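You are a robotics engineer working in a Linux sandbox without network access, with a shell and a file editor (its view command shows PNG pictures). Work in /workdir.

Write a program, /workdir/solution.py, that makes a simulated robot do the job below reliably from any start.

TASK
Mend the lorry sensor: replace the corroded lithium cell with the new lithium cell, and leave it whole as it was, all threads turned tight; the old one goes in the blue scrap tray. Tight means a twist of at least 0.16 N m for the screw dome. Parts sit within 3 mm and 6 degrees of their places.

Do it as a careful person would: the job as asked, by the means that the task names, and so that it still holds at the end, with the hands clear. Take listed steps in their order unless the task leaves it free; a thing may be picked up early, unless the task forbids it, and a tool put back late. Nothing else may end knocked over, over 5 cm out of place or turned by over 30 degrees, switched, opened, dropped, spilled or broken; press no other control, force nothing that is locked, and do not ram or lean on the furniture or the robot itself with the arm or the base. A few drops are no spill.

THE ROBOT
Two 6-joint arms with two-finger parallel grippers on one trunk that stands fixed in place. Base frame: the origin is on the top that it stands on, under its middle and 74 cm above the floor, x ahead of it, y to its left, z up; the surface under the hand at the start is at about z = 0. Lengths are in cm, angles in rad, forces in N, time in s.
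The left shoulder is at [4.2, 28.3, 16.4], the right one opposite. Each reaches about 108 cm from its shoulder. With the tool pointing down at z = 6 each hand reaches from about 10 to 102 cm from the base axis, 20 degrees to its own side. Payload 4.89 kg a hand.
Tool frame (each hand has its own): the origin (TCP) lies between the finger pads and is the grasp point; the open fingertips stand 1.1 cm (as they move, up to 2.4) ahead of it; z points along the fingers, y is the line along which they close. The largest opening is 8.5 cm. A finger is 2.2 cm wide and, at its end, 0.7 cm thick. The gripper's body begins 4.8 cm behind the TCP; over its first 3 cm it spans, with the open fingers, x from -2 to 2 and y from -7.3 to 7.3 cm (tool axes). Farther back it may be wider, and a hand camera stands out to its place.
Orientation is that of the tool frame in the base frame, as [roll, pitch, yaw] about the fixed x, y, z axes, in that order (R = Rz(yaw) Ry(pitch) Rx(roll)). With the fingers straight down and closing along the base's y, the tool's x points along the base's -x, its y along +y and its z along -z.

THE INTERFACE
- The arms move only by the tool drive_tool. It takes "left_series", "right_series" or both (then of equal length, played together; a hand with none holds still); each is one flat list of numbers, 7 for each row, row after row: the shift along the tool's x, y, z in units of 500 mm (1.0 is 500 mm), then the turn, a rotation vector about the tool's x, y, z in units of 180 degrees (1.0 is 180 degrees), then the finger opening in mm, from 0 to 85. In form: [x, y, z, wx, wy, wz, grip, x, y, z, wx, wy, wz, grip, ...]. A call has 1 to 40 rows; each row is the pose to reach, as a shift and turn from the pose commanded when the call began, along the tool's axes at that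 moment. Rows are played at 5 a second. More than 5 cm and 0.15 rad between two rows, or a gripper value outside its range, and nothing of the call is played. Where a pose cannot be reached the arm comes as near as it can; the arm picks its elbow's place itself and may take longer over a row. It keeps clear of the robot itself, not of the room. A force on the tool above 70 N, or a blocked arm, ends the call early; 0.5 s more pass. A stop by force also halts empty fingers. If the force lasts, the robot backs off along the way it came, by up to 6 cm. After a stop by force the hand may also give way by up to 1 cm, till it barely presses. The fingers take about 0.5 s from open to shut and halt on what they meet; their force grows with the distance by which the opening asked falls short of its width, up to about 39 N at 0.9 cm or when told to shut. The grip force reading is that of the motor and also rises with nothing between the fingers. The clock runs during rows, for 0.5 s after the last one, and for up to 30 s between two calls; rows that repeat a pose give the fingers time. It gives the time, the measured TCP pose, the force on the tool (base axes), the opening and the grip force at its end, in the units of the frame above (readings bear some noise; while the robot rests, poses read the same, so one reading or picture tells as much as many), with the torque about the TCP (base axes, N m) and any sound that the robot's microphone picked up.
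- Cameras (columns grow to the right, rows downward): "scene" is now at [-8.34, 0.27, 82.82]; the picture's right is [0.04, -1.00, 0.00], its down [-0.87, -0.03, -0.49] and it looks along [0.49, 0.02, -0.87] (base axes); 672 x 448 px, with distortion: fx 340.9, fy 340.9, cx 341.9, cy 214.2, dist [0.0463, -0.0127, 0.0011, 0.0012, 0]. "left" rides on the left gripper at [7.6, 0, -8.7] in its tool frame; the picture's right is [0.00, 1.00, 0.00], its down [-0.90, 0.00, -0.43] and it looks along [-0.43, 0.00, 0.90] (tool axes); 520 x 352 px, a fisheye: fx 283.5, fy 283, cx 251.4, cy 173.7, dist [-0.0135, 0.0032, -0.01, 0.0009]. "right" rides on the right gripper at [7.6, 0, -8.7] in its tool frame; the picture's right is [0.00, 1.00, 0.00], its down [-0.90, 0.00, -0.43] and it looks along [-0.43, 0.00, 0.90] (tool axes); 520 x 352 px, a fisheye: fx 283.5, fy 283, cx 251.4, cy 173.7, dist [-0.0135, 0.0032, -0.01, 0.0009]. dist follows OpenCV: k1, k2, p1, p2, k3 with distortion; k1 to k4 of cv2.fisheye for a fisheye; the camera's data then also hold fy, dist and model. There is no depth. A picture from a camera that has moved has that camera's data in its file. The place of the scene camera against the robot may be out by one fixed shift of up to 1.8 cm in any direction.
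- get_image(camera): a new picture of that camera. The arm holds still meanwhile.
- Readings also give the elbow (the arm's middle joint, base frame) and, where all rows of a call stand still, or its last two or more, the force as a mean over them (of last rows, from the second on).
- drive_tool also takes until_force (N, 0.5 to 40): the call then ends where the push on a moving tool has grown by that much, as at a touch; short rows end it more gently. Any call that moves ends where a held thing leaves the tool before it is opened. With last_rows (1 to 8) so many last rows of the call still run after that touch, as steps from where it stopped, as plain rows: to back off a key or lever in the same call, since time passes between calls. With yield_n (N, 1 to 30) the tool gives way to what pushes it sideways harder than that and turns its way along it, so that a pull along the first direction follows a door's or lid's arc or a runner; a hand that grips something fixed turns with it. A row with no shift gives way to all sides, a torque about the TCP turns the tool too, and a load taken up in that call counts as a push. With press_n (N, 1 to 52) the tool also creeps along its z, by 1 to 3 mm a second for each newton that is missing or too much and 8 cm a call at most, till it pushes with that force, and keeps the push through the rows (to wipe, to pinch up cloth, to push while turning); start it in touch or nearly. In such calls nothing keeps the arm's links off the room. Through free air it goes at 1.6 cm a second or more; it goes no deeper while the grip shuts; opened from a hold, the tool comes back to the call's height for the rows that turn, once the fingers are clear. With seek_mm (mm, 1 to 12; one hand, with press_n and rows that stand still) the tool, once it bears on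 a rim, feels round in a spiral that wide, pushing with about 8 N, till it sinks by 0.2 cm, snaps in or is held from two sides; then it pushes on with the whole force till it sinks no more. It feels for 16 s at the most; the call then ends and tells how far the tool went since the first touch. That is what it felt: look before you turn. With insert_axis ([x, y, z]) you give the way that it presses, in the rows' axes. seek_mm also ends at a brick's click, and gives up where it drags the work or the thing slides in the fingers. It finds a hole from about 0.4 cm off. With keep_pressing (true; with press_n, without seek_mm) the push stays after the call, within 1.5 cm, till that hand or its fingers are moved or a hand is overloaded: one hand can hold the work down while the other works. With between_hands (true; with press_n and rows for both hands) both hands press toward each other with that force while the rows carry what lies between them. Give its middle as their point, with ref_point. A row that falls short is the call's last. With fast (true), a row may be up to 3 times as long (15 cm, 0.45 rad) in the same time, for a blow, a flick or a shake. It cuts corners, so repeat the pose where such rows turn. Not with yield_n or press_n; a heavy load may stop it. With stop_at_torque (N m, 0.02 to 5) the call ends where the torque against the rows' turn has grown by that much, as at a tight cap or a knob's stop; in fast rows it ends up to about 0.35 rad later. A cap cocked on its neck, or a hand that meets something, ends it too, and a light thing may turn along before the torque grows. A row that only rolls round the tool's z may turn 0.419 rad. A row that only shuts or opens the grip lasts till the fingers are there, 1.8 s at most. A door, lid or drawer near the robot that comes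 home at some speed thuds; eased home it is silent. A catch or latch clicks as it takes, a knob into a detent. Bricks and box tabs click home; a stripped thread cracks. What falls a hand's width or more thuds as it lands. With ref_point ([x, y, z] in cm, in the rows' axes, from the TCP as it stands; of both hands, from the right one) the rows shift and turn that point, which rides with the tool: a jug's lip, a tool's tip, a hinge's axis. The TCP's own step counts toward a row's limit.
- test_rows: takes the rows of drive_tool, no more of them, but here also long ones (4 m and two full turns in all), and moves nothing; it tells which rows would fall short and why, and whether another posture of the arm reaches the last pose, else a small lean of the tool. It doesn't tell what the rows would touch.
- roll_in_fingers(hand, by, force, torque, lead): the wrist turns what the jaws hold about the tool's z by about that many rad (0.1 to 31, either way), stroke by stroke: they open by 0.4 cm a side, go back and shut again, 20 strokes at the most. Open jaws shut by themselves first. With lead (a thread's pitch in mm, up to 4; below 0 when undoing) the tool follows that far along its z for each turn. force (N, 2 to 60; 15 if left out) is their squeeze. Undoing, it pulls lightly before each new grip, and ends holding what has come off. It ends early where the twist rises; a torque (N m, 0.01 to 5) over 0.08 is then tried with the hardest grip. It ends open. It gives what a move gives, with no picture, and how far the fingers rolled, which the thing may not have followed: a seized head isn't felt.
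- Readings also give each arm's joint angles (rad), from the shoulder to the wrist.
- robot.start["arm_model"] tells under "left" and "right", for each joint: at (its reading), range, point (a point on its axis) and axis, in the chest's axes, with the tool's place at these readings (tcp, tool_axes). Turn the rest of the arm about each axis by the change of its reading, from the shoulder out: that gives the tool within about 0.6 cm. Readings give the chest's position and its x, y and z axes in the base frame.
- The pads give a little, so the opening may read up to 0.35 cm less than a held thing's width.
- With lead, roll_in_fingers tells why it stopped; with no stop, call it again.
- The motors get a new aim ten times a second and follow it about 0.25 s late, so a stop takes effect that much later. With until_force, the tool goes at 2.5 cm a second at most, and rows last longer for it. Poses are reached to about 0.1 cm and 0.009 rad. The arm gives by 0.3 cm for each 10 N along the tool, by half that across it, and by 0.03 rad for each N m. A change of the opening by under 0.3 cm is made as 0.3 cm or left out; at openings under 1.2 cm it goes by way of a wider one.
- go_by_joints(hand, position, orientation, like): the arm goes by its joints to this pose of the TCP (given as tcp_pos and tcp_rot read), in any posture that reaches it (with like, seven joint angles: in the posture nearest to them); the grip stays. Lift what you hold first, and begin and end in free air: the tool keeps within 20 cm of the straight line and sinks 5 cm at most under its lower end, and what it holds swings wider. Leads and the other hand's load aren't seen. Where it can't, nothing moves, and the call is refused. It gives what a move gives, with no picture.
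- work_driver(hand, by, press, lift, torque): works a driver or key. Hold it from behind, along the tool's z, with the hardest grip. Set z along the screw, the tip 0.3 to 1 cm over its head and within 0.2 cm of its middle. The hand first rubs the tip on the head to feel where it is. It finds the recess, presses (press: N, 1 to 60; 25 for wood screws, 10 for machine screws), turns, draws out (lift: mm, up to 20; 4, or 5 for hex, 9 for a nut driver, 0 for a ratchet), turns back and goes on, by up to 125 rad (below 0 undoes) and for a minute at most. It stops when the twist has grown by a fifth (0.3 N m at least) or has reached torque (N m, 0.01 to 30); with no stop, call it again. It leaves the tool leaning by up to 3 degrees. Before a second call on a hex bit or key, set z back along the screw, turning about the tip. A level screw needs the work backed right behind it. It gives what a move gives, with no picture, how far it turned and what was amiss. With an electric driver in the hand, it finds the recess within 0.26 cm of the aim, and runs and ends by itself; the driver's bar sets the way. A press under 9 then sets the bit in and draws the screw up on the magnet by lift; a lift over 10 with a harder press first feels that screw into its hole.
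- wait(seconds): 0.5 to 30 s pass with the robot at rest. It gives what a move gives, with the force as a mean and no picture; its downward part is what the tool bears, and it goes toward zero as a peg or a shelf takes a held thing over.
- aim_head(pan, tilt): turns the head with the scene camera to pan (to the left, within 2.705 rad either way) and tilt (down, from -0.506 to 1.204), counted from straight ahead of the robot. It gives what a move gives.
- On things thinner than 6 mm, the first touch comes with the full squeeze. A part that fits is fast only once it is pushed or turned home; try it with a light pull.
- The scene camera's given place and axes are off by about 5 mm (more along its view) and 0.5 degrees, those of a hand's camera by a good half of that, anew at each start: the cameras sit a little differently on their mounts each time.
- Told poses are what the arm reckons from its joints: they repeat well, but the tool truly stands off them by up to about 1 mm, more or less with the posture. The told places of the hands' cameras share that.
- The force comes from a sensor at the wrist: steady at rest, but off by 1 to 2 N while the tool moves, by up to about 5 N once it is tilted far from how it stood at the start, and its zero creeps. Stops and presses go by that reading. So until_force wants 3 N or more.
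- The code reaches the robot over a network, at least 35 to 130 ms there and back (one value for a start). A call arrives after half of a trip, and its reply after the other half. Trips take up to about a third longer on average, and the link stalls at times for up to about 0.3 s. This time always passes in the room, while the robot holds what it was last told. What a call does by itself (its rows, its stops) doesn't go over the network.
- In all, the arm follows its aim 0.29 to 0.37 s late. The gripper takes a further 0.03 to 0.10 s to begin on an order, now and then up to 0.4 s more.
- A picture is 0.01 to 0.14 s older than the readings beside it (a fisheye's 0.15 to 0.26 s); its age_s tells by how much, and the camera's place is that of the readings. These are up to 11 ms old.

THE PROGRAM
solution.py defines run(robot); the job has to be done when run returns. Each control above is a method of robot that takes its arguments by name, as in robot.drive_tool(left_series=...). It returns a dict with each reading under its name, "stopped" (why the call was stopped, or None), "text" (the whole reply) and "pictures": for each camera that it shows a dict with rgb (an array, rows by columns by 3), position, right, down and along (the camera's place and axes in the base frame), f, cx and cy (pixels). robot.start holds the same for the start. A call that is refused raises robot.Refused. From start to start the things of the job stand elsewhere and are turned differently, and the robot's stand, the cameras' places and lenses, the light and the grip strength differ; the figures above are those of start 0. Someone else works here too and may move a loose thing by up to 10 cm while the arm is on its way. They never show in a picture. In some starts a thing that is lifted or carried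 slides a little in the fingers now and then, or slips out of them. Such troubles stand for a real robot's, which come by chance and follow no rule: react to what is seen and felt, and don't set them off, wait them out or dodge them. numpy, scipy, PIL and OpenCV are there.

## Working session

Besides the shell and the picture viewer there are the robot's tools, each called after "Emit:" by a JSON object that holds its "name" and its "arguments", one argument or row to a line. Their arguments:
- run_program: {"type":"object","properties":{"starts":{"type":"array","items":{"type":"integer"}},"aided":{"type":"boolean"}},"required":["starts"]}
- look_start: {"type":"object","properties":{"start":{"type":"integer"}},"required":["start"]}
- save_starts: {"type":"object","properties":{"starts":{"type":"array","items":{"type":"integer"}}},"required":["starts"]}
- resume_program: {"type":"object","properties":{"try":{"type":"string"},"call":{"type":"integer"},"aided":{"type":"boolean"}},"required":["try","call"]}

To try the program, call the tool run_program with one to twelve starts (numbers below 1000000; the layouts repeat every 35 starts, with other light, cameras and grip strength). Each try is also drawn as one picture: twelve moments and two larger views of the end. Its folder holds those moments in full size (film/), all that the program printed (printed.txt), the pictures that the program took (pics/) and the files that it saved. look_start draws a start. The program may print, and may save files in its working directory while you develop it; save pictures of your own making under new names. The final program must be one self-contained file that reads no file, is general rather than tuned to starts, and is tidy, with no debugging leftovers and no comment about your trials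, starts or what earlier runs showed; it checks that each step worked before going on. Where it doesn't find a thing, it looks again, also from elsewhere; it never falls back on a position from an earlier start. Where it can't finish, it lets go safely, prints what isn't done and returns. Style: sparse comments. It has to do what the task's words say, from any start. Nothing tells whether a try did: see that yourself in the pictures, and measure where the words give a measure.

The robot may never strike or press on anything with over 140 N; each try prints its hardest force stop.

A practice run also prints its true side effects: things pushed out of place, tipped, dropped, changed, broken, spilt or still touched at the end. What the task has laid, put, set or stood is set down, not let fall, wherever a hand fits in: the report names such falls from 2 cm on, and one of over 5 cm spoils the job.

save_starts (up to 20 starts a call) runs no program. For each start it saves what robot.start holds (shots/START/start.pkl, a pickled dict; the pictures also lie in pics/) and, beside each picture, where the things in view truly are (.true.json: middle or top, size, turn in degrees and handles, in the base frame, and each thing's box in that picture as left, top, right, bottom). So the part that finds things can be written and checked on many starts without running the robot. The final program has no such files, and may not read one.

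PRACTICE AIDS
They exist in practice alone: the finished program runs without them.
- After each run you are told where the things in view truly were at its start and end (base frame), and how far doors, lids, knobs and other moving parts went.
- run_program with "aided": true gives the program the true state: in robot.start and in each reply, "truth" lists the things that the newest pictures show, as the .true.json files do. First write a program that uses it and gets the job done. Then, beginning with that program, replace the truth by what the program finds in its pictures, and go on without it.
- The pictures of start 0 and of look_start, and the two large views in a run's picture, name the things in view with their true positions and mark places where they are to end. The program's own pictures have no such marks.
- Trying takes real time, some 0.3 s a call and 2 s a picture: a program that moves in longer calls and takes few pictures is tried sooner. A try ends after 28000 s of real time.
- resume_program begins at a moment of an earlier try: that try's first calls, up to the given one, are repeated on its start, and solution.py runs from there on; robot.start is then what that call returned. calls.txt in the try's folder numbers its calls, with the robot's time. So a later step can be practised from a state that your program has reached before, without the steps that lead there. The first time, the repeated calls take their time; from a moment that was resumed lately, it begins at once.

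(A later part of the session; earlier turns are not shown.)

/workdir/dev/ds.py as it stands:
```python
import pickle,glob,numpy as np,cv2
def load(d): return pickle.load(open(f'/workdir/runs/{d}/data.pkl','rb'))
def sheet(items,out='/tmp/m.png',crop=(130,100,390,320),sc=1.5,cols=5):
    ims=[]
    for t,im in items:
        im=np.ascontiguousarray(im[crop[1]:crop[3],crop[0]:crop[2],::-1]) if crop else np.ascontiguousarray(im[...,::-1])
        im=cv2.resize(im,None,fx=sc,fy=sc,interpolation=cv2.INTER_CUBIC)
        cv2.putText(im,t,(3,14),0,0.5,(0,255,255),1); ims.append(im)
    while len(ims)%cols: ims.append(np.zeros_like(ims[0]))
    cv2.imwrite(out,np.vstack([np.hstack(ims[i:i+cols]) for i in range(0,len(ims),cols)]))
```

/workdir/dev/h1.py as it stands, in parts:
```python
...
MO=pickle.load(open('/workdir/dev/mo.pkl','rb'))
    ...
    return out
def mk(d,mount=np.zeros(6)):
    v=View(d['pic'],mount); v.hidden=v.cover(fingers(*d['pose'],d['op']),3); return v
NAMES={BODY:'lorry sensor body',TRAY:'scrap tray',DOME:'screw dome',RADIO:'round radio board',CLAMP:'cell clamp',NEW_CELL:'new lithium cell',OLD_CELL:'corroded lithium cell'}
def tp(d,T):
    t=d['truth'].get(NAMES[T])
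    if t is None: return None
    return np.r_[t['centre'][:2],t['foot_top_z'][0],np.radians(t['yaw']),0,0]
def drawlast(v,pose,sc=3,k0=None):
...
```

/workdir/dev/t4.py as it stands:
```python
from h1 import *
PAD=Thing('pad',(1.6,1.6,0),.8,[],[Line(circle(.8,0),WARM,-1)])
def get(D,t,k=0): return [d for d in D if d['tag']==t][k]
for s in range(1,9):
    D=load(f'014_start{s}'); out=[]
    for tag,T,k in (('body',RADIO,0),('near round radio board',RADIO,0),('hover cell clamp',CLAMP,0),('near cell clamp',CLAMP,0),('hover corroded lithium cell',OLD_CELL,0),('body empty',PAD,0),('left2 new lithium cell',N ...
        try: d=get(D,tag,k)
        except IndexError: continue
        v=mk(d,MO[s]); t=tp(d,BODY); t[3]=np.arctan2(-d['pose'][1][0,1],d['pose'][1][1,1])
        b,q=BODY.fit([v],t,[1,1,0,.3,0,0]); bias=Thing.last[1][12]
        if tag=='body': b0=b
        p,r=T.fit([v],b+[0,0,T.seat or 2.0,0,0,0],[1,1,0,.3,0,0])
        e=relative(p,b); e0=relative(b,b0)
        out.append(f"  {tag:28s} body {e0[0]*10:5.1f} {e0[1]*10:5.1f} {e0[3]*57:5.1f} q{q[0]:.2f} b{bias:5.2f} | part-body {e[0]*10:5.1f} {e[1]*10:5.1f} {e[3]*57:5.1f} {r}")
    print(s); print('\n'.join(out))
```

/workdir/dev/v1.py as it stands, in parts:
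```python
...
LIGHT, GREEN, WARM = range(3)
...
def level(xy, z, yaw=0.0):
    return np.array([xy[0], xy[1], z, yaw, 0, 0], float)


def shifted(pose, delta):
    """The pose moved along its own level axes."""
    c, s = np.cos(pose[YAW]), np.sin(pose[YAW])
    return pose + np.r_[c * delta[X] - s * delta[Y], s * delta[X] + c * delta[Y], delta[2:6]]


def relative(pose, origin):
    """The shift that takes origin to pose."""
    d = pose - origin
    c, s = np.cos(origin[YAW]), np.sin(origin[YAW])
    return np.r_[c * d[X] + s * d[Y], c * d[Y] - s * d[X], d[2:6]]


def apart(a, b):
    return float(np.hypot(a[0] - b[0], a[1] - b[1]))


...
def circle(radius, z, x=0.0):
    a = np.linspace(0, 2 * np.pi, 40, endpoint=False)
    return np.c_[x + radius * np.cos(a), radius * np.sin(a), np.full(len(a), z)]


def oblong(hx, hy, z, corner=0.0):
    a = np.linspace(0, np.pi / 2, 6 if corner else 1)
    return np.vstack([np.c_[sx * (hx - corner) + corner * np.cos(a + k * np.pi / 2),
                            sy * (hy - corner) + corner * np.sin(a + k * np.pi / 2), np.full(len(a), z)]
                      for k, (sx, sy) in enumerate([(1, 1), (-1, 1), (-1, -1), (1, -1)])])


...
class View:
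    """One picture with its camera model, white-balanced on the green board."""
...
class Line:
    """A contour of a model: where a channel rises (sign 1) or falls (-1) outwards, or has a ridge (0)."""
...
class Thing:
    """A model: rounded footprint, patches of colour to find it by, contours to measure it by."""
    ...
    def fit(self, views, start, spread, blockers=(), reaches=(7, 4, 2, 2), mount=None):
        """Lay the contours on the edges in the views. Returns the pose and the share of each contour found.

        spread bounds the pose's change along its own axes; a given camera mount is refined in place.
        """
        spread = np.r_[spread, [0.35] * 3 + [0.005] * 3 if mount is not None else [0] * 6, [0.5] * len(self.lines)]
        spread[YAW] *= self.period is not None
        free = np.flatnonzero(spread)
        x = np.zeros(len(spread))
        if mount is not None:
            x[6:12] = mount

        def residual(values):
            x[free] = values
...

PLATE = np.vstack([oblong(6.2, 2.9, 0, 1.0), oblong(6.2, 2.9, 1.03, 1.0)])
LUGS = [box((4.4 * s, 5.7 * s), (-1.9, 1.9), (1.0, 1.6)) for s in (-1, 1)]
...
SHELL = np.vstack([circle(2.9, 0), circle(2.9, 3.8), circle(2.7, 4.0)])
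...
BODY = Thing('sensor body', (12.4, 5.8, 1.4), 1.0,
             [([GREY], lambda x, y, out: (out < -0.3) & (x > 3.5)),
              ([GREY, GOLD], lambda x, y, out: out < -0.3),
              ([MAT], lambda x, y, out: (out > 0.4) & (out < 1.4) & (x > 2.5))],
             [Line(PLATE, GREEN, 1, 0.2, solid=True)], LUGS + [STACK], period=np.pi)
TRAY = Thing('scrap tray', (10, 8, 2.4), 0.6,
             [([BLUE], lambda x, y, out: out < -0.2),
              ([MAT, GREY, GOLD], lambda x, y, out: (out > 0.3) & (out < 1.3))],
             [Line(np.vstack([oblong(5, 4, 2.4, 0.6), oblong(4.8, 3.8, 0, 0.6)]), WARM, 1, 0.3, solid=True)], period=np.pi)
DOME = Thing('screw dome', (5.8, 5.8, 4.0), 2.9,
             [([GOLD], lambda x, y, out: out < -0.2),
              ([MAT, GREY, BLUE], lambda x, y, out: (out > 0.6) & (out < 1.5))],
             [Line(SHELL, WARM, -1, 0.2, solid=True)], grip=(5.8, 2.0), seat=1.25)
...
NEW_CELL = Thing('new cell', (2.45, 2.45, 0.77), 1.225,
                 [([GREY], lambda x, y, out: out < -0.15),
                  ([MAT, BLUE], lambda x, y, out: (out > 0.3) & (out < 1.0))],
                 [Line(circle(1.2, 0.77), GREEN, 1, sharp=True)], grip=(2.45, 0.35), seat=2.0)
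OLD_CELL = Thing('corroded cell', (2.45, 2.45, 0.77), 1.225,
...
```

```bash
cd /workdir/dev; python3 - <<'E'
s=open('v1.py').read()
s=s.replace("[Line(PLATE, GREEN, 1, 0.2, solid=True)]","[Line(PLATE, GREEN, 1, 0.2, solid=True)]").replace("oblong(6.2, 2.9, 0, 1.0), oblong(6.2, 2.9, 1.03, 1.0)","oblong(6.2, 2.9, 0.75, 1.0), oblong(6.2, 2.9, 1.03, 1.0)")
s=s.replace("[Line(circle(1.2, 0.77), GREEN, 1, sharp=True)]","[Line(circle(1.2, 0.77), LIGHT, -1, sharp=True)]")
open('v1.py','w').write(s)
E
cat > t5.py <<'E'
from h1 import *
def get(D,t,k=0): return [d for d in D if d['tag']==t][k]
def hp(d): P,R=d['pose']; return level(P,P[2],np.arctan2(-R[0,1],R[1,1]))
SENSOR=Thing('s',(12.4,5.8,1.4),1,[],BODY.lines+[Line(SHELL+[0,0,1.25],WARM,-1,.2,solid=True,front=True)],LUGS+[SHELL+[0,0,1.25]],period=np.pi)
MO2={}; it=[]
for s in range(1,9):
    D=load(f'014_start{s}'); C=[d for d in D if d['tag']=='cal'][-6:]; m=np.zeros(6)
    p,q=SENSOR.fit([mk(d) for d in C],tp(C[0],BODY),[5,5,0,1,0,0],reaches=(10,6,3,2,2),mount=m); MO2[s]=m
    print(s,(m-MO[s])[:3]*10,(m-MO[s])[3:]*1000,q)
    for T,z0 in ((NEW_CELL,1.9),(DOME,1.1)):
        n=NAMES[T]; ds=[get(D,t+' '+n,-1) for t in('hover','near','around')]; p0=tp(ds[0],T); p0[2]=z0
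        R=(20,10,5,2,2) if T is DOME else (7,4,2,2)
        each=[T.fit([mk(d,m)],p0+[.5*(T is DOME),0,0,0,0,0],[1,1,0,0,0,0],reaches=R) for d in ds]
        o=[f"{relative(e,hp(ds[2]))[:2]*10}{q[0]:.1f}" for e,q in each]
        g=get(D,'grip '+n,-1); held=relative(each[0][0],hp(g))
        for t in('grip','lifted','carried','above'):
            d=get(D,t+' '+n,-1); v=mk(d,m); e,q=T.fit([v],shifted(hp(d),held),[1,1,0,0,0,0]); o.append(f"{t} {relative(e,hp(d))[:2]*10}{q[0]:.1f}")
            if s in(1,4,6) and t in('lifted','above') and T is DOME: it.append((f'{s} {t}',drawlast(v,e)[330:900,450:1050]))
        if T is NEW_CELL:
            d=get(D,'left2 '+n); v=mk(d,m); t=tp(d,BODY); t[3]=hp(d)[3]; b,_=BODY.fit([v],t,[1,1,0,.3,0,0]); e,q=T.fit([v],b+[0,0,2,0,0,0],[1,1,0,0,0,0]); o.append(f"seat {relative(e,b)[:2]*10}{q[0]:.1f}")
            d=get(D,'body empty'); v=mk(d,m); e,q=T.fit([v],b+[0,0,2,0,0,0],[1,1,0,0,0,0]); o.append(f"empty {q[0]:.1f}")
        np.set_printoptions(precision=1); print('  ',T.name,' '.join(o))
pickle.dump(MO2,open('mo.pkl','wb')); sheet(it,crop=None,sc=1,cols=3)
E
python3 t5.py; python3 t4.py | awk '/hover|body/{print}' | cut -c60-100 | awk '{x+=$(NF>3?1:1)} {print}' | head -0; python3 t4.py | grep -E "body   |empty" | grep -E "^  body" | cut -c1-100
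```

```text
1 [ 0.11  0.14 -0.32] [ 0.03 -0.52 -0.29] [0.61 0.76]
   new cell [ 0.45 -0.39]1.0 [ 0.26 -0.36]0.9 [ 0.08 -0.2 ]0.8 grip [-0.11  0.18]0.9 lifted [ 0.37 -0.26]0.7 carried [-0.22  0.6 ]0.9 above [-0.3   0.56]0.9 seat [-0.23  0.06]0.9 empty 0.4
   screw dome [1.  0.1]0.9 [0.9 0. ]0.8 [0.9 0.2]0.8 grip [ 0.1 -0. ]0.8 lifted [ 0.4 -0.1]0.9 carried [-1.6 -0.7]0.9 above [-1.8 -0.9]0.9
2 [-0.5 -0.4 -0.9] [-3.   2.3  0.9] [0.6 0.8]
   new cell [-0.9 -1.5]0.9 [-1.3 -1.1]0.9 [-1.2 -1.6]0.8 grip [-1.2 -1.1]0.9 lifted [-0.9 -0.9]0.8 carried [-1.5 -0.2]1.0 above [-1.3 -0.4]0.9 seat [-0.4 -0.2]0.9 empty 0.3
   screw dome [-1.2 -1.5]0.8 [-0.9 -2.1]0.7 [-0.7 -1.9]0.7 grip [-0.5 -1.1]0.7 lifted [-1.4 -1.3]0.8 carried [-1.2  1. ]0.7 above [-1.1  1.1]0.8
3 [-0.   0.3  0.2] [ 0.7 -0.2 -0.1] [0.7 0.8]
   new cell [-0.  0.]1.0 [-0.4 -0. ]0.9 [-0.6  0.4]0.7 grip [-0.4  1.1]0.9 lifted [-0.1  1.5]0.9 carried [-0.6  1.3]0.8 above [-0.5  1.5]0.8 seat [-0.4  0.3]0.9 empty 0.5
   screw dome [0.7 1.7]0.9 [0.8 1.5]0.7 [1.1 1.4]0.8 grip [1.1 0.8]0.9 lifted [0.7 0.8]0.9 carried [ 1.  -0.8]0.7 above [ 1.1 -1. ]0.8
4 [-0.   0.6  0.4] [2.2 0.1 0. ] [0.7 0.8]
   new cell [-0.2 -1.7]0.9 [-0.7 -1. ]0.9 [-1.  -1.7]0.9 grip [-0.9 -1.1]0.8 lifted [-0.7 -0.8]0.7 carried [-0.7 -0.7]0.8 above [-0.8 -1. ]0.7 seat [-0.2 -0.4]1.0 empty 0.5
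   screw dome [ 0.7 -0.4]0.9 [ 0.9 -0.3]0.8 [ 0.6 -0.4]0.8 grip [ 0.6 -0.5]0.9 lifted [ 0.7 -0.8]1.0 carried [1.1 0.9]1.0 above [1.5 1. ]1.0
5 [ 0.3 -0.3 -0.8] [-2.9 -1.8 -1. ] [0.6 0.8]
   new cell [ 0.3 -0.8]0.9 [-0.5 -0.7]0.9 [-0.2 -0.6]0.8 grip [-0.1 -0.6]0.9 lifted [-0.2 -0.8]0.8 carried [ 0.  -0.2]0.8 above [ 0.1 -0.2]0.8 seat [-0.4 -0.2]1.0 empty 0.4
   screw dome [0.7 0.6]0.7 [1.1 0.4]0.8 [1.3 0.6]0.6 grip [ 1.3 -0.8]0.6 lifted [ 1.2 -1. ]0.8 carried [-0.8 -0.9]0.6 above [-1.2 -0.6]0.8
6 [ 0.1  0.4 -0.1] [ 1. -0.  0.] [0.7 0.8]
   new cell [-0.5  0.4]0.9 [-1.   0.2]0.9 [-1.4  0.5]0.8 grip [-1.2  1.1]0.8 lifted [-0.4  1.5]0.7 carried [-0.4  1.3]0.9 above [-0.1  1.4]1.0 seat [0.3 0.2]0.9 empty 0.3
   screw dome [-1.1  1.1]0.9 [-1.4  1. ]0.9 [-1.3  1.1]0.9 grip [-1.6  1.1]0.9 lifted [-1.6  1.3]0.9 carried [0.3 0.4]0.7 above [0.8 0.4]0.7
7 [0.1 0.6 0.3] [ 2.5 -0.3 -0.1] [0.7 0.8]
   new cell [-1.6 -1.8]0.8 [-1.3 -1.8]1.0 [-1.3 -1.9]0.6 grip [-1.5 -1.3]0.8 lifted [-1.5 -1.5]0.8 carried [-1.6 -1.3]0.7 above [-1.6 -1.4]0.7 seat [-0.2 -0.5]0.8 empty 0.5
   screw dome [ 0.  -0.8]0.9 [ 0.3 -1.1]0.8 [ 0.3 -1.2]0.8 grip [ 0.4 -1.6]0.9 lifted [-0.  -1.2]0.9 carried [-0.4  0.9]0.7 above [-0.2  0.6]0.7
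8 [-0.   0.1 -0.1] [-0.1  0.2  0.2] [0.7 0.8]
   new cell [ 0.7 -0.8]1.0 [ 0.1 -1.1]0.9 [-0.1 -0.7]0.8 grip [ 0.1 -1.7]0.8 lifted [ 0.4 -1.3]0.8 carried [ 0.3 -1.5]0.8 above [ 0.4 -1.5]0.8 seat [-0.1  0.1]0.9 empty 0.4
   screw dome [ 1.6 -1.4]0.8 [ 2.  -1.4]0.8 [ 2.1 -1.4]0.8 grip [ 1.9 -1.5]0.9 lifted [ 1.7 -1.5]0.8 carried [-1.  -0.5]0.9 above [-0.7 -0.4]1.0
  body                         body   0.0   0.0   0.0 q0.97 b 0.02 | part-body  -0.1   0.2  -0.3 [0.
  body empty                   body  -0.1  -0.0  -0.2 q0.99 b-0.00 | part-body  -0.0  -0.0   0.0 [0.
  body                         body   0.0  -0.0   0.0 q0.84 b 0.29 | part-body  -0.5  -0.1  -0.0 [1.
  body empty                   body  -0.3   0.2   0.2 q0.98 b 0.21 | part-body   0.4  -0.4   0.0 [0.
  body                         body   0.0   0.0   0.0 q0.94 b 0.04 | part-body  -0.1  -0.3  -0.3 [0.
  body empty                   body   0.4   1.0  -0.1 q0.98 b 0.14 | part-body  -0.2   0.1   0.0 [0.
  body                         body   0.0   0.0   0.0 q0.98 b 0.07 | part-body  -0.0   0.2   0.5 [0.
  body empty                   body  -0.3   0.0   0.1 q0.98 b 0.05 | part-body  -0.1   0.0   0.0 [0.
  body                         body   0.0   0.0   0.0 q0.98 b 0.12 | part-body   0.0  -0.1  -0.0 [0.
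  body empty                   body   0.3  -0.6  -0.4 q0.95 b 0.14 | part-body   0.1   0.1   0.0 [0.
  body                         body   0.0  -0.0   0.0 q0.85 b-0.12 | part-body  -0.3  -0.0   0.6 [1.
  body empty                   body   0.6   0.6  -0.0 q0.91 b-0.05 | part-body  -0.3  -0.1   0.0 [0.
  body                         body   0.0   0.0   0.0 q0.95 b-0.03 | part-body  -0.4   0.1   0.0 [0.
  body empty                   body  -0.1   0.5  -0.1 q0.97 b-0.03 | part-body  -0.1   0.0   0.0 [0.
  body                         body   0.0  -0.0   0.0 q0.99 b 0.16 | part-body   0.1   0.2  -0.3 [0.
  body empty                   body   0.1   0.3  -0.2 q0.97 b 0.12 | part-body  -0.2   0.2   0.0 [0.
```

View /tmp/m.png

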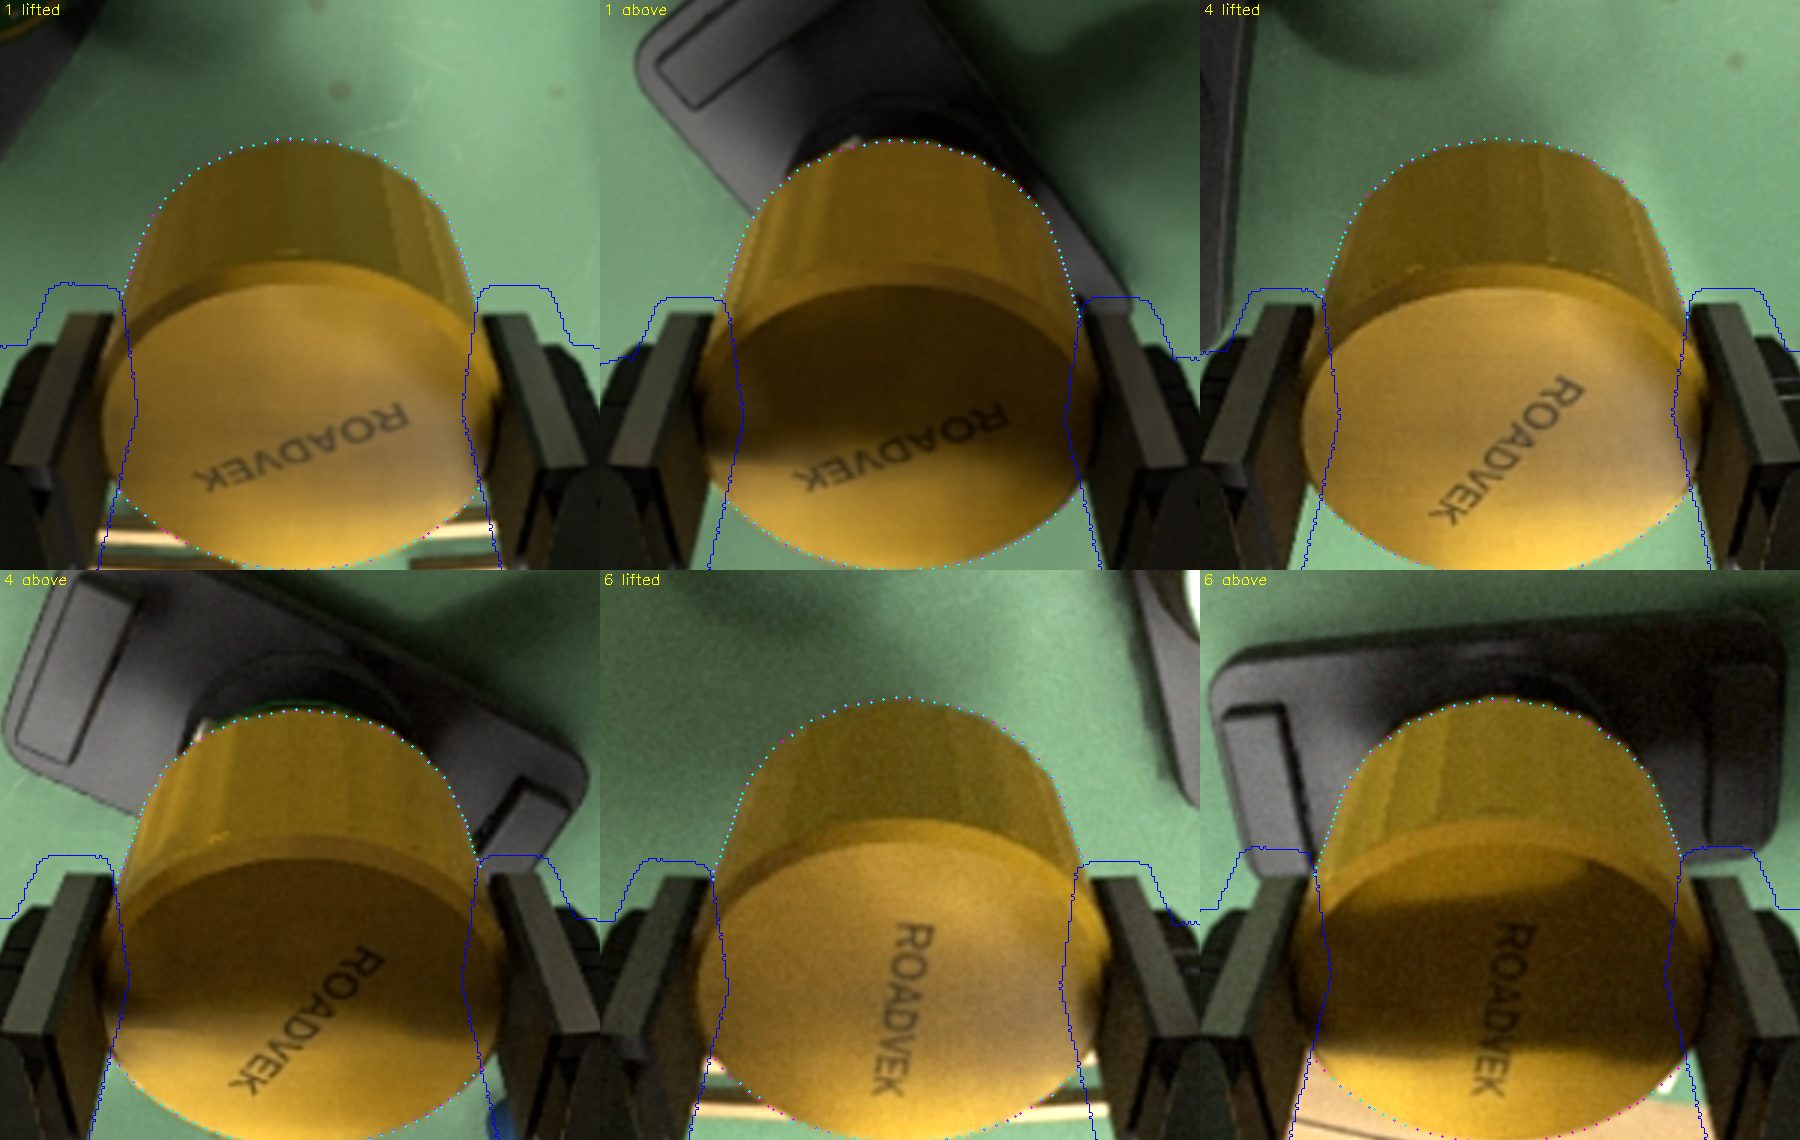

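```bash
cd /workdir/dev; cat > /tmp/a.py <<'E'
import sys; sys.path.insert(0,'/workdir/dev')
from h1 import *
for s in (1,7,8):
    D=load(f'014_start{s}'); print(s,MO[s][:3],MO[s][3:]*1000)
    for d in D[:7]+D[15:20]+D[-10:]:
        P,R=d['pose']; p=d['pic']; A=np.array([p['right'],p['down'],p['along']]).T
        if d is D[0]: A0=R.T@A
        print('  ',d['tag'][:18].ljust(18),P,round(np.arctan2(-R[0,1],R[1,1]),2),R.T@(p['position']-P),Rotation.from_matrix(R.T@A@A0.T).as_rotvec()*1000,'tilt',R[:2,2]*1000)
E
python3 /tmp/a.py
```

```text
1 [ 0.11 -0.4  -0.36] [-2.02  1.84  0.69]
   over               [31.94  2.1  28.01] -0.0 [ 7.55  0.1  -8.65] [-0.  0. -0.] tilt [-0.   -1.59]
   cal                [38.73  8.09 16.  ] -0.0 [ 7.6   0.12 -8.65] [ 0.43 -0.97  0.05] tilt [-2.   -1.59]
   cal                [38.75  8.08  9.48] 1.57 [ 7.47 -0.07 -8.64] [-1.01 -1.63  0.56] tilt [-3.6  -1.99]
   cal                [38.74  8.09  9.48] 3.14 [ 7.68 -0.16 -8.64] [ 1.19 -2.43  0.04] tilt [-2.  -0.4]
   cal                [38.73  8.1  15.97] 3.14 [ 7.69 -0.15 -8.63] [ 1.26 -2.56  0.86] tilt [-2.  -0.4]
   cal                [38.74  8.11  9.5 ] 0.01 [ 7.59  0.11 -8.64] [-0.49 -0.69  1.18] tilt [-1.98 -3.6 ]
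   cal                [38.73  8.11  9.47] -1.57 [ 7.76  0.03 -8.67] [ 0.6  -1.38 -0.16] tilt [-5.59 -0.02]
   hover round radio  [38.73  8.1   9.44] 0.88 [ 7.49  0.06 -8.63] [-1.1  -0.07  1.59] tilt [ 4.05 -0.73]
   near round radio b [38.72  8.11  9.12] 0.88 [ 7.52  0.03 -8.66] [-1.03 -0.42  1.78] tilt [ 4.05 -0.73]
   around round radio [38.81  8.05  7.4 ] 0.88 [ 7.48  0.06 -8.62] [-0.95 -0.15  1.83] tilt [ 4.05 -0.73]
   grip round radio b [38.76  8.18  7.4 ] 0.88 [ 7.49  0.05 -8.66] [-0.38 -0.39  1.38] tilt [ 4.05 -0.73]
   lifted round radio [38.75  8.18  8.54] 0.88 [ 7.49  0.04 -8.64] [-0.83 -0.24  2.21] tilt [ 4.05 -0.73]
   near screw dome    [32.9  14.75  6.85] 1.56 [ 7.51 -0.06 -8.64] [ 0.42 -1.05 -0.04] tilt [1.61 1.99]
   around screw dome  [32.89 14.68  4.95] 1.56 [ 7.5  -0.03 -8.6 ] [ 0.31 -1.2   0.24] tilt [1.61 1.99]
   grip screw dome    [32.9  14.73  4.95] 1.56 [ 7.5  -0.04 -8.6 ] [-0.15 -1.33  0.15] tilt [1.61 1.99]
   lifted screw dome  [32.88 14.69 10.47] 1.56 [ 7.46 -0.06 -8.62] [-0.55 -0.64  0.01] tilt [1.61 1.99]
   carried screw dome [38.77  8.23 10.48] -2.89 [ 7.71 -0.09 -8.63] [ 1.01 -1.63  0.77] tilt [-4.45 -2.78]
   above screw dome   [38.73  8.11  9.92] -2.89 [ 7.73 -0.11 -8.62] [ 1.12 -1.87  1.51] tilt [-4.45 -2.78]
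   down screw dome    [38.75  8.14  6.47] -2.89 [ 7.69 -0.13 -8.66] [ 1.33 -1.65  1.8 ] tilt [-1.79 -1.07]
   tight              [38.82  8.14  6.25] -1.8 [ 7.78  0.05 -8.62] [ 2.6  -0.82  1.62] tilt [-0.51 -3.99]
   tight              [38.93  8.09  6.19] -0.79 [ 7.7   0.12 -8.63] [ 1.69 -1.01  0.21] tilt [-1.69  1.14]
   end                [38.88  8.07 11.47] -1.06 [ 7.76  0.12 -8.66] [ 2.12 -1.65  0.62] tilt [3.14 1.74]
7 [ 0.18 -0.13  0.23] [1.28 3.09 1.18]
   over               [31.93 -4.33 28.03] 0.0 [ 7.46 -0.02 -8.63] [-0.  0.  0.] tilt [ 0.   -1.59]
   cal                [26.36  1.66 16.01] 0.0 [ 7.47 -0.01 -8.64] [-0.27  0.45 -0.37] tilt [ 0.   -1.59]
   cal                [26.44  1.72  9.52] 1.57 [ 7.69 -0.17 -8.62] [-1.83 -0.79 -1.22] tilt [-0.6 -2. ]
   cal                [26.43  1.74  9.51] -3.14 [ 7.82  0.03 -8.63] [-2.77 -3.   -0.27] tilt [ 0.   -1.59]
   cal                [26.4   1.71 15.99] 3.14 [ 7.82  0.04 -8.65] [-2.57 -2.86 -1.33] tilt [-0.   -1.59]
   cal                [26.41  1.73  9.53] 0.0 [ 7.46 -0.05 -8.62] [-0.75 -1.   -0.84] tilt [ 2.01 -3.59]
   cal                [26.42  1.74  9.52] -1.57 [ 7.57  0.15 -8.64] [-0.47 -1.76 -0.55] tilt [ 1.6 -2. ]
   hover round radio  [26.38  1.82  9.49] 1.57 [ 7.66 -0.17 -8.64] [-2.57 -1.21 -0.49] tilt [ 5.59 -0.01]
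   near round radio b [26.38  1.82  9.13] 1.57 [ 7.67 -0.16 -8.63] [-2.92 -1.57 -0.63] tilt [ 5.59 -0.01]
   around round radio [26.38  1.82  7.37] 1.57 [ 7.67 -0.16 -8.61] [-2.78 -1.39 -1.01] tilt [ 5.59 -0.01]
   grip round radio b [26.38  1.82  7.39] 1.57 [ 7.67 -0.17 -8.61] [-3.01 -1.44 -0.92] tilt [ 5.59 -0.01]
   lifted round radio [26.34  1.82  8.53] 1.57 [ 7.68 -0.17 -8.62] [-2.66 -1.26 -0.88] tilt [ 5.59 -0.01]
   near screw dome    [36.    4.31  6.8 ] 1.58 [ 7.66 -0.17 -8.64] [-2.18 -0.7  -1.27] tilt [ 3.6  -1.98]
   around screw dome  [35.98  4.23  5.01] 1.58 [ 7.65 -0.19 -8.61] [-2.37 -0.57 -1.57] tilt [ 3.6  -1.98]
   grip screw dome    [35.97  4.22  5.02] 1.58 [ 7.65 -0.19 -8.62] [-2.   -0.55 -1.84] tilt [ 1.6  -1.99]
   lifted screw dome  [35.97  4.19 10.41] 1.58 [ 7.66 -0.15 -8.61] [-2.19 -0.12 -1.46] tilt [ 1.6  -1.99]
   carried screw dome [26.38  1.75 10.38] -2.89 [ 7.78  0.08 -8.62] [-1.02 -3.31 -1.56] tilt [ 0.4  -1.54]
   above screw dome   [26.42  1.76  9.85] -2.89 [ 7.76  0.05 -8.65] [-0.97 -2.38 -1.92] tilt [ 0.4  -1.54]
   down screw dome    [26.4   1.79  6.53] -2.89 [ 7.79  0.05 -8.63] [-0.38 -2.73 -2.1 ] tilt [ 0.1  -0.39]
   tight              [26.45  1.83  6.34] -1.79 [ 7.67  0.14 -8.64] [-0.65 -1.67 -1.56] tilt [-1.55  0.35]
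   tight              [26.52  1.78  6.2 ] -0.74 [ 7.47  0.09 -8.63] [-0.15 -1.01 -1.52] tilt [-1.56 -6.15]
   end                [26.52  1.74 11.48] -0.86 [ 7.48  0.09 -8.64] [ 0.65 -0.39  0.04] tilt [9.51 8.25]
8 [-0.13  0.19  0.17] [-4.66 -1.75 -0.63]
   over               [31.98  5.29 27.99] -0.0 [ 7.5   0.04 -8.64] [-0. -0.  0.] tilt [-0.   -0.59]
   cal                [40.11 11.28 15.99] -0.0 [ 7.5   0.05 -8.64] [ 0.09  1.21 -0.4 ] tilt [-0.   -0.59]
   cal                [40.14 11.32  9.51] 1.57 [ 7.56 -0.14 -8.65] [ 2.37  0.63 -0.37] tilt [-1.6 -3. ]
   cal                [40.13 11.34  9.49] 3.14 [ 7.76 -0.05 -8.65] [ 3.66  2.81 -0.06] tilt [-2.01 -3.59]
   cal                [40.11 11.32 16.03] 3.14 [ 7.78 -0.06 -8.62] [ 3.64  1.67 -0.17] tilt [ 2.   -0.41]
   cal                [40.12 11.33  9.46] 0.0 [ 7.49  0.06 -8.64] [-0.92 -0.33  0.13] tilt [-4.  -0.6]
   cal                [40.1  11.33  9.49] -1.57 [ 7.7   0.13 -8.66] [ 0.83  3.66 -0.47] tilt [-1.59  3.  ]
   hover round radio  [40.1  11.08  9.49] 1.61 [ 7.58 -0.12 -8.65] [ 4.21  0.13 -0.32] tilt [ 4.66 -1.84]
   near round radio b [40.11 11.11  9.19] 1.61 [ 7.61 -0.12 -8.64] [ 4.24 -0.02  0.11] tilt [ 4.66 -1.84]
   around round radio [40.12 11.08  7.35] 1.61 [ 7.55 -0.1  -8.66] [ 4.5  -0.29 -0.2 ] tilt [ 4.66 -1.84]
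   grip round radio b [40.12 11.08  7.36] 1.61 [ 7.55 -0.1  -8.66] [ 4.5  -0.29 -0.2 ] tilt [ 4.66 -1.84]
   lifted round radio [40.1  11.08  8.55] 1.61 [ 7.58 -0.14 -8.63] [ 4.08 -0.2  -0.31] tilt [ 4.66 -1.84]
   near screw dome    [30.85 10.55  6.72] 1.57 [ 7.56 -0.14 -8.64] [2.13 0.66 0.82] tilt [3.6 2. ]
   around screw dome  [30.95 10.56  4.93] 1.57 [ 7.58 -0.15 -8.66] [2.37 0.48 0.92] tilt [3.6 2. ]
   grip screw dome    [30.96 10.59  5.  ] 1.57 [ 7.56 -0.13 -8.64] [2.84 0.39 1.16] tilt [2.6 2. ]
   lifted screw dome  [30.97 10.59 10.32] 1.57 [ 7.56 -0.14 -8.66] [3.02 1.02 0.85] tilt [2.6 2. ]
   carried screw dome [39.99 11.04 10.36] -2.89 [ 7.77 -0.02 -8.64] [ 4.01  2.49 -0.14] tilt [4.44 2.79]
   above screw dome   [40.09 11.24  9.9 ] -2.89 [ 7.74 -0.02 -8.64] [3.81 3.54 0.18] tilt [3.47 2.54]
   down screw dome    [40.09 11.19  6.52] -2.89 [ 7.77 -0.03 -8.63] [2.86 3.52 0.01] tilt [1.54 2.04]
   tight              [40.12 11.28  6.35] -1.8 [ 7.72  0.1  -8.62] [1.11 3.45 0.72] tilt [0.33 4.03]
   tight              [40.19 11.21  6.27] -0.74 [ 7.58  0.07 -8.63] [-1.29  2.67 -2.06] tilt [-0.4  -0.44]
   end                [40.18 11.15 11.4 ] -0.86 [ 7.6   0.13 -8.64] [1.05 2.43 0.76] tilt [4.02 0.84]
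```

```bash
cd /workdir/dev; python3 - <<'E'
s=open('h1.py').read()
s=s.replace("""def mk(d,mount=np.zeros(6)):
    v=View(d['pic'],mount)""","""NOM=np.array([[0,1,0],[-.9,0,-.43],[-.43,0,.9]]).T; NOM/=np.linalg.norm(NOM,axis=0)
def mk(d,mount=np.zeros(6)):
    P,R=d['pose']; A=R@NOM; pic=dict(d['pic'],position=P+R@[7.6,0,-8.7],right=A[:,0],down=A[:,1],along=A[:,2])
    v=View(pic,mount)""")
open('h1.py','w').write(s)
s=open('v1.py').read()
s=s.replace("[0.005] * 3","[0.008] * 3")
open('v1.py','w').write(s)
s=open('t5.py').read()
s=s.replace("print(s,(m-MO[s])[:3]*10,(m-MO[s])[3:]*1000,q)","print(s,m[:3]*10,m[3:]*1000,q,(p-tp(C[0],BODY))[:2]*10,np.median(np.abs(Thing.last[2])))")
s=s.replace("SENSOR=Thing('s',(12.4,5.8,1.4),1,[],BODY.lines+","SENSOR=Thing('s',(12.4,5.8,1.4),1,[],[Line(np.vstack([oblong(6.2,2.9,0,1),oblong(6.2,2.9,1.03,1)]),GREEN,1,.2,solid=True)]+")
open('t5.py','w').write(s)
E
python3 t5.py;python3 t4.py | grep -E "^  body|hover cell" | cut -c1-100
```

```text
1 [ 0.91 -4.1  -3.28] [0.51 2.42 0.88] [0.89 0.77] [ 0.3  -0.51] 0.20441190509973822
   new cell [-0.68 -0.09]1.0 [-1.02 -0.16]1.0 [-0.95 -0.  ]0.8 grip [-1.21  0.49]0.8 lifted [-0.71 -0.02]0.7 carried [-1.21 -0.04]0.9 above [-1.13  0.02]0.9 seat [-0.18  0.06]1.0 empty 0.5
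   screw dome [-0.3  0.2]0.9 [-0.2  0.4]0.8 [0.1 0.3]0.7 grip [-0.7  0.1]0.8 lifted [-0.9  0.1]0.9 carried [-0.6  0.1]1.0 above [-0.6  0.1]0.9
2 [ 1.7 -1.1  2.3] [-3.8 -2.9 -2.2] [1.  0.8] [0.  0.2] 0.18065086161070926
   new cell [-0.1 -0.2]0.8 [-0.4 -0.1]0.9 [-0.9 -0.6]0.8 grip [-0.9 -0. ]0.8 lifted [-0.5  0.2]0.7 carried [-0.3 -0.1]0.8 above [-0.4 -0. ]0.7 seat [-0.4 -0.2]0.9 empty 0.3
   screw dome [ 0.  -0.8]0.8 [-0.3 -0.7]0.8 [ 0.  -0.7]0.7 grip [-0.4  0. ]0.8 lifted [-0.6 -0. ]0.8 carried [-0.4  0.1]0.9 above [-0.5  0. ]0.9
3 [-0.5  0.5  0.1] [-3.4  5.2  2.5] [0.9 0.8] [ 0.5 -0.6] 0.2268572077916941
   new cell [-0.9 -0.7]1.0 [-1.3 -1. ]0.9 [-1.5 -0.7]0.7 grip [-1.4  0.1]0.9 lifted [-1.2  0.3]0.8 carried [-1.2  0.1]0.9 above [-1.2  0. ]0.8 seat [-0.4  0.2]0.9 empty 0.4
   screw dome [-0.3  0.9]0.9 [-0.   0.9]0.7 [0.  0.6]0.8 grip [-0. -0.]0.9 lifted [-0.3  0.1]0.8 carried [ 0.3 -0.1]0.7 above [ 0.3 -0.1]0.8
4 [ 0.2 -2.9  1.5] [-4.3  3.7  1.4] [0.9 0.8] [ 0.1 -0.2] 0.2164191693375211
   new cell [ 0.5 -0.6]0.9 [ 0.2 -0.1]0.9 [-0.4 -0.7]0.9 grip [-0.3 -0.1]0.9 lifted [-0.1  0.1]0.8 carried [0.1 0.5]0.8 above [0.  0.5]0.9 seat [-0.3 -0.4]1.0 empty 0.3
   screw dome [1.5 0.7]0.8 [1.5 0.6]0.7 [1.9 0.2]0.8 grip [1.9 0. ]0.8 lifted [1.7 0. ]0.8 carried [1.8 0. ]0.9 above [1.9 0. ]0.9
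5 [ 1.9 -1.5 -1. ] [-1.8 -2.9 -2.3] [0.9 0.8] [-0.5 -0.5] 0.20721867593139148
   new cell [-0.4 -0.1]0.9 [-1.1  0.5]0.8 [-1.5  0.4]0.8 grip [-1.4  0.4]0.9 lifted [-1.2 -0. ]0.8 carried [-1.3  0.1]0.8 above [-1.3 -0. ]0.8 seat [-0.5 -0.2]0.9 empty 0.4
   screw dome [-0.2  1.3]0.8 [0.1 1.1]0.8 [0.2 1.4]0.7 grip [0.2 0.1]0.7 lifted [0.  0.1]0.9 carried [-0.  -0.1]0.8 above [-0.1 -0.1]0.8
6 [ 1.1 -2.8  1.5] [ 1.  -1.1 -1.1] [0.9 0.8] [ 0.3 -0.3] 0.24118535946711375
   new cell [ 0.1 -0.7]0.9 [-0.5 -0.6]0.8 [-0.6 -0.5]0.8 grip [-0.5  0.1]0.8 lifted [-0.1  0.3]0.6 carried [0.2 0.3]1.0 above [0.2 0.3]1.0 seat [0.4 0.2]0.9 empty 0.3
   screw dome [-0.8  0.3]0.8 [-0.8  0.3]0.9 [-1.   0.3]0.9 grip [-0.9  0.3]0.9 lifted [-1.   0.4]0.8 carried [-0.7  0.1]0.8 above [-0.8  0.1]0.7
7 [ 1.4 -2.   2.5] [2.4 6.  1.8] [0.9 0.8] [ 0.3 -0.3] 0.24622475882747663
   new cell [-1.1 -0.5]0.9 [-0.9 -0.5]1.0 [-1.2 -0.4]0.8 grip [-1.5  0.2]0.8 lifted [-1.6  0. ]0.7 carried [-1.4  0.3]0.8 above [-1.4  0.3]0.8 seat [-0.1 -0.6]0.9 empty 0.5
   screw dome [0.4 0.7]0.9 [0.4 0.4]0.8 [0.8 0.3]0.7 grip [0.6 0. ]0.9 lifted [ 0.5 -0. ]0.8 carried [ 0.7 -0.1]0.7 above [ 0.7 -0.1]0.7
8 [-1.1  1.5  2. ] [-2.4 -2.2 -1. ] [0.8 0.8] [0.1 0.5] 0.25739179773813237
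   new cell [-0.5  0.8]0.9 [-0.6  0.6]0.9 [-0.8  0.7]0.8 grip [-0.5  0.5]0.8 lifted [-0.8 -0.3]0.8 carried [-0.5  0.1]0.9 above [-0.5  0.1]0.9 seat [-0.  -0.1]0.9 empty 0.4
   screw dome [1.  0.2]0.8 [1.  0.2]0.8 [1.2 0.3]0.9 grip [0.8 0.1]0.9 lifted [0.7 0.1]0.9 carried [0.5 0. ]0.9 above [0.6 0.1]0.9
  body                         body   0.0   0.0   0.0 q0.99 b 0.09 | part-body   0.0   0.1  -0.6 [0.
  hover cell clamp             body   0.2   0.2  -0.2 q0.97 b 0.07 | part-body   0.1   0.3  -0.4 [0.
  body empty                   body   0.2   0.5  -0.2 q0.98 b 0.10 | part-body   0.0  -0.0   0.0 [0.
  body                         body   0.0  -0.0   0.0 q0.87 b 0.15 | part-body  -0.5  -0.1   0.7 [0.
  hover cell clamp             body  -0.1   0.0  -0.0 q0.92 b 0.07 | part-body  -0.2  -0.3  -0.1 [0.
  body empty                   body   0.0  -0.1   0.0 q0.96 b 0.08 | part-body   0.2  -0.3   0.0 [0.
  body                         body   0.0   0.0   0.0 q0.98 b 0.03 | part-body  -0.3  -0.3  -0.2 [0.
  hover cell clamp             body   0.2   0.1  -0.0 q0.93 b 0.10 | part-body  -0.2   0.6  -0.0 [0.
  body empty                   body  -0.2   1.2  -0.0 q0.92 b 0.13 | part-body  -0.2   0.0   0.0 [0.
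  body                         body   0.0   0.0   0.0 q0.96 b 0.14 | part-body   0.1   0.2   0.3 [1.
  hover cell clamp             body  -0.3   0.3   0.0 q0.95 b 0.05 | part-body   0.2   0.1  -0.1 [0.
  body empty                   body  -0.2   0.1   0.0 q0.99 b 0.14 | part-body  -0.0   0.0   0.0 [0.
  body                         body   0.0   0.0   0.0 q0.96 b 0.03 | part-body  -0.1  -0.0  -0.0 [1.
  hover cell clamp             body  -0.0  -0.1  -0.2 q0.99 b-0.08 | part-body  -0.3  -0.0  -0.1 [0.
  body empty                   body   0.2  -0.4  -0.4 q0.98 b 0.03 | part-body   0.1   0.1   0.0 [0.
  body                         body   0.0  -0.0   0.0 q0.84 b 0.09 | part-body  -0.2   0.1   0.7 [0.
  hover cell clamp             body   0.0   0.3  -0.2 q0.86 b 0.06 | part-body   0.0   0.7  -0.1 [0.
  body empty                   body   0.2   0.6   0.0 q0.88 b 0.03 | part-body  -0.2  -0.0   0.0 [0.
  body                         body   0.0   0.0   0.0 q0.94 b 0.01 | part-body  -0.4   0.0  -0.0 [0.
  hover cell clamp             body  -0.1   0.1   0.1 q0.99 b 0.05 | part-body  -0.3  -0.0  -0.6 [0.
  body empty                   body   0.0   0.6  -0.1 q0.98 b 0.04 | part-body  -0.0  -0.0   0.0 [0.
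  body                         body   0.0  -0.0   0.0 q0.98 b 0.10 | part-body   0.1   0.1  -0.8 [0.
  hover cell clamp             body  -0.0   0.1  -0.1 q0.94 b 0.16 | part-body   0.3  -0.3  -0.3 [1.
  body empty                   body   0.3   0.3   0.0 q0.99 b 0.12 | part-body  -0.2   0.0   0.0 [0.
```

```bash
cd /workdir/dev; cat > /tmp/a.py <<'E'
import sys; sys.path.insert(0,'/workdir/dev')
from h1 import *
VS=[]
for s in range(1,9):
    D=load(f'014_start{s}')
    for t in('over','left2 corroded lithium cell','hover new lithium cell'):
        d=[d for d in D if d['tag']==t][0]
        if tp(d,TRAY) is not None: VS.append((mk(d,MO[s]),tp(d,TRAY)))
for ch in (GREEN,WARM):
  for hx,hy,bx in((5,4,0),(4.8,3.8,0),(4.7,3.7,0),(4.8,3.8,.2),(4.9,3.9,.2)):
    T=Thing('t',(10,8,2.4),.6,[],[Line(np.vstack([oblong(hx,hy,2.4,.6),oblong(hx-bx,hy-bx,0,.6)]),ch,1,.3,solid=True)],period=np.pi)
    r=[]
    for v,t in VS:
        p,q=T.fit([v],t,[1,1,0,.3,0,0]); r.append((q[0],Thing.last[1][12],apart(p,t)))
    print(ch,hx,hy,bx,np.percentile(r,[0,50,100],axis=0).T.round(2).tolist())
E
python3 /tmp/a.py; grep -h "stopped in" ../runs/014_start2/log.txt | sed 's/.*stopped in/stopped in/' | sort | uniq -c | sort -rn | head -4; head -12 ../runs/014_start2/calls.txt; cat ../runs/014_start2/printed.txt | tail -5
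```

```text
1 5 4 0 [[0.11, 0.63, 0.9], [-0.52, -0.2, 0.46], [0.0, 0.12, 0.33]]
1 4.8 3.8 0 [[0.19, 0.63, 0.94], [-0.26, 0.24, 1.01], [0.01, 0.13, 0.24]]
1 4.7 3.7 0 [[0.0, 0.5, 0.67], [-0.55, 0.09, 0.75], [0.02, 0.26, 0.47]]
1 4.8 3.8 0.2 [[0.2, 0.48, 0.76], [-0.56, 0.1, 0.98], [0.08, 0.19, 0.33]]
1 4.9 3.9 0.2 [[0.44, 0.71, 0.86], [-0.3, 0.2, 0.65], [0.02, 0.11, 0.35]]
2 5 4 0 [[0.0, 0.59, 0.86], [-0.7, -0.12, 0.05], [0.03, 0.13, 0.42]]
2 4.8 3.8 0 [[0.27, 0.53, 0.78], [-0.29, 0.16, 0.94], [0.03, 0.15, 0.37]]
2 4.7 3.7 0 [[0.19, 0.55, 0.76], [-0.58, 0.01, 0.59], [0.16, 0.32, 0.5]]
2 4.8 3.8 0.2 [[0.21, 0.53, 0.79], [-0.55, 0.14, 1.35], [0.02, 0.2, 0.3]]
2 4.9 3.9 0.2 [[0.28, 0.63, 0.94], [-0.22, 0.19, 0.67], [0.0, 0.09, 0.27]]
      2 stopped in row 8 (right hand): the force on the tool changed by as much as was asked; the commanded pose now lies on the row's line, as far along as the tool got
      1 stopped in row 9 (right hand): the force on the tool changed by as much as was asked; the commanded pose now lies on the row's line, as far along as the tool got
      1 stopped in row 6 (right hand): the force on the tool changed by as much as was asked; the commanded pose now lies on the row's line, as far along as the tool got
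      1 stopped in row 5 (right hand): the force on the tool changed by as much as was asked; the commanded pose now lies on the row's line, as far along as the tool got
1 2.0 s drive_tool
2 4.6 s drive_tool
3 4.7 s get_image
4 6.5 s drive_tool
5 6.7 s get_image
6 10.3 s drive_tool
7 10.4 s get_image
8 14.1 s drive_tool
9 14.2 s get_image
10 15.6 s drive_tool
11 15.8 s get_image
12 20.4 s drive_tool
```

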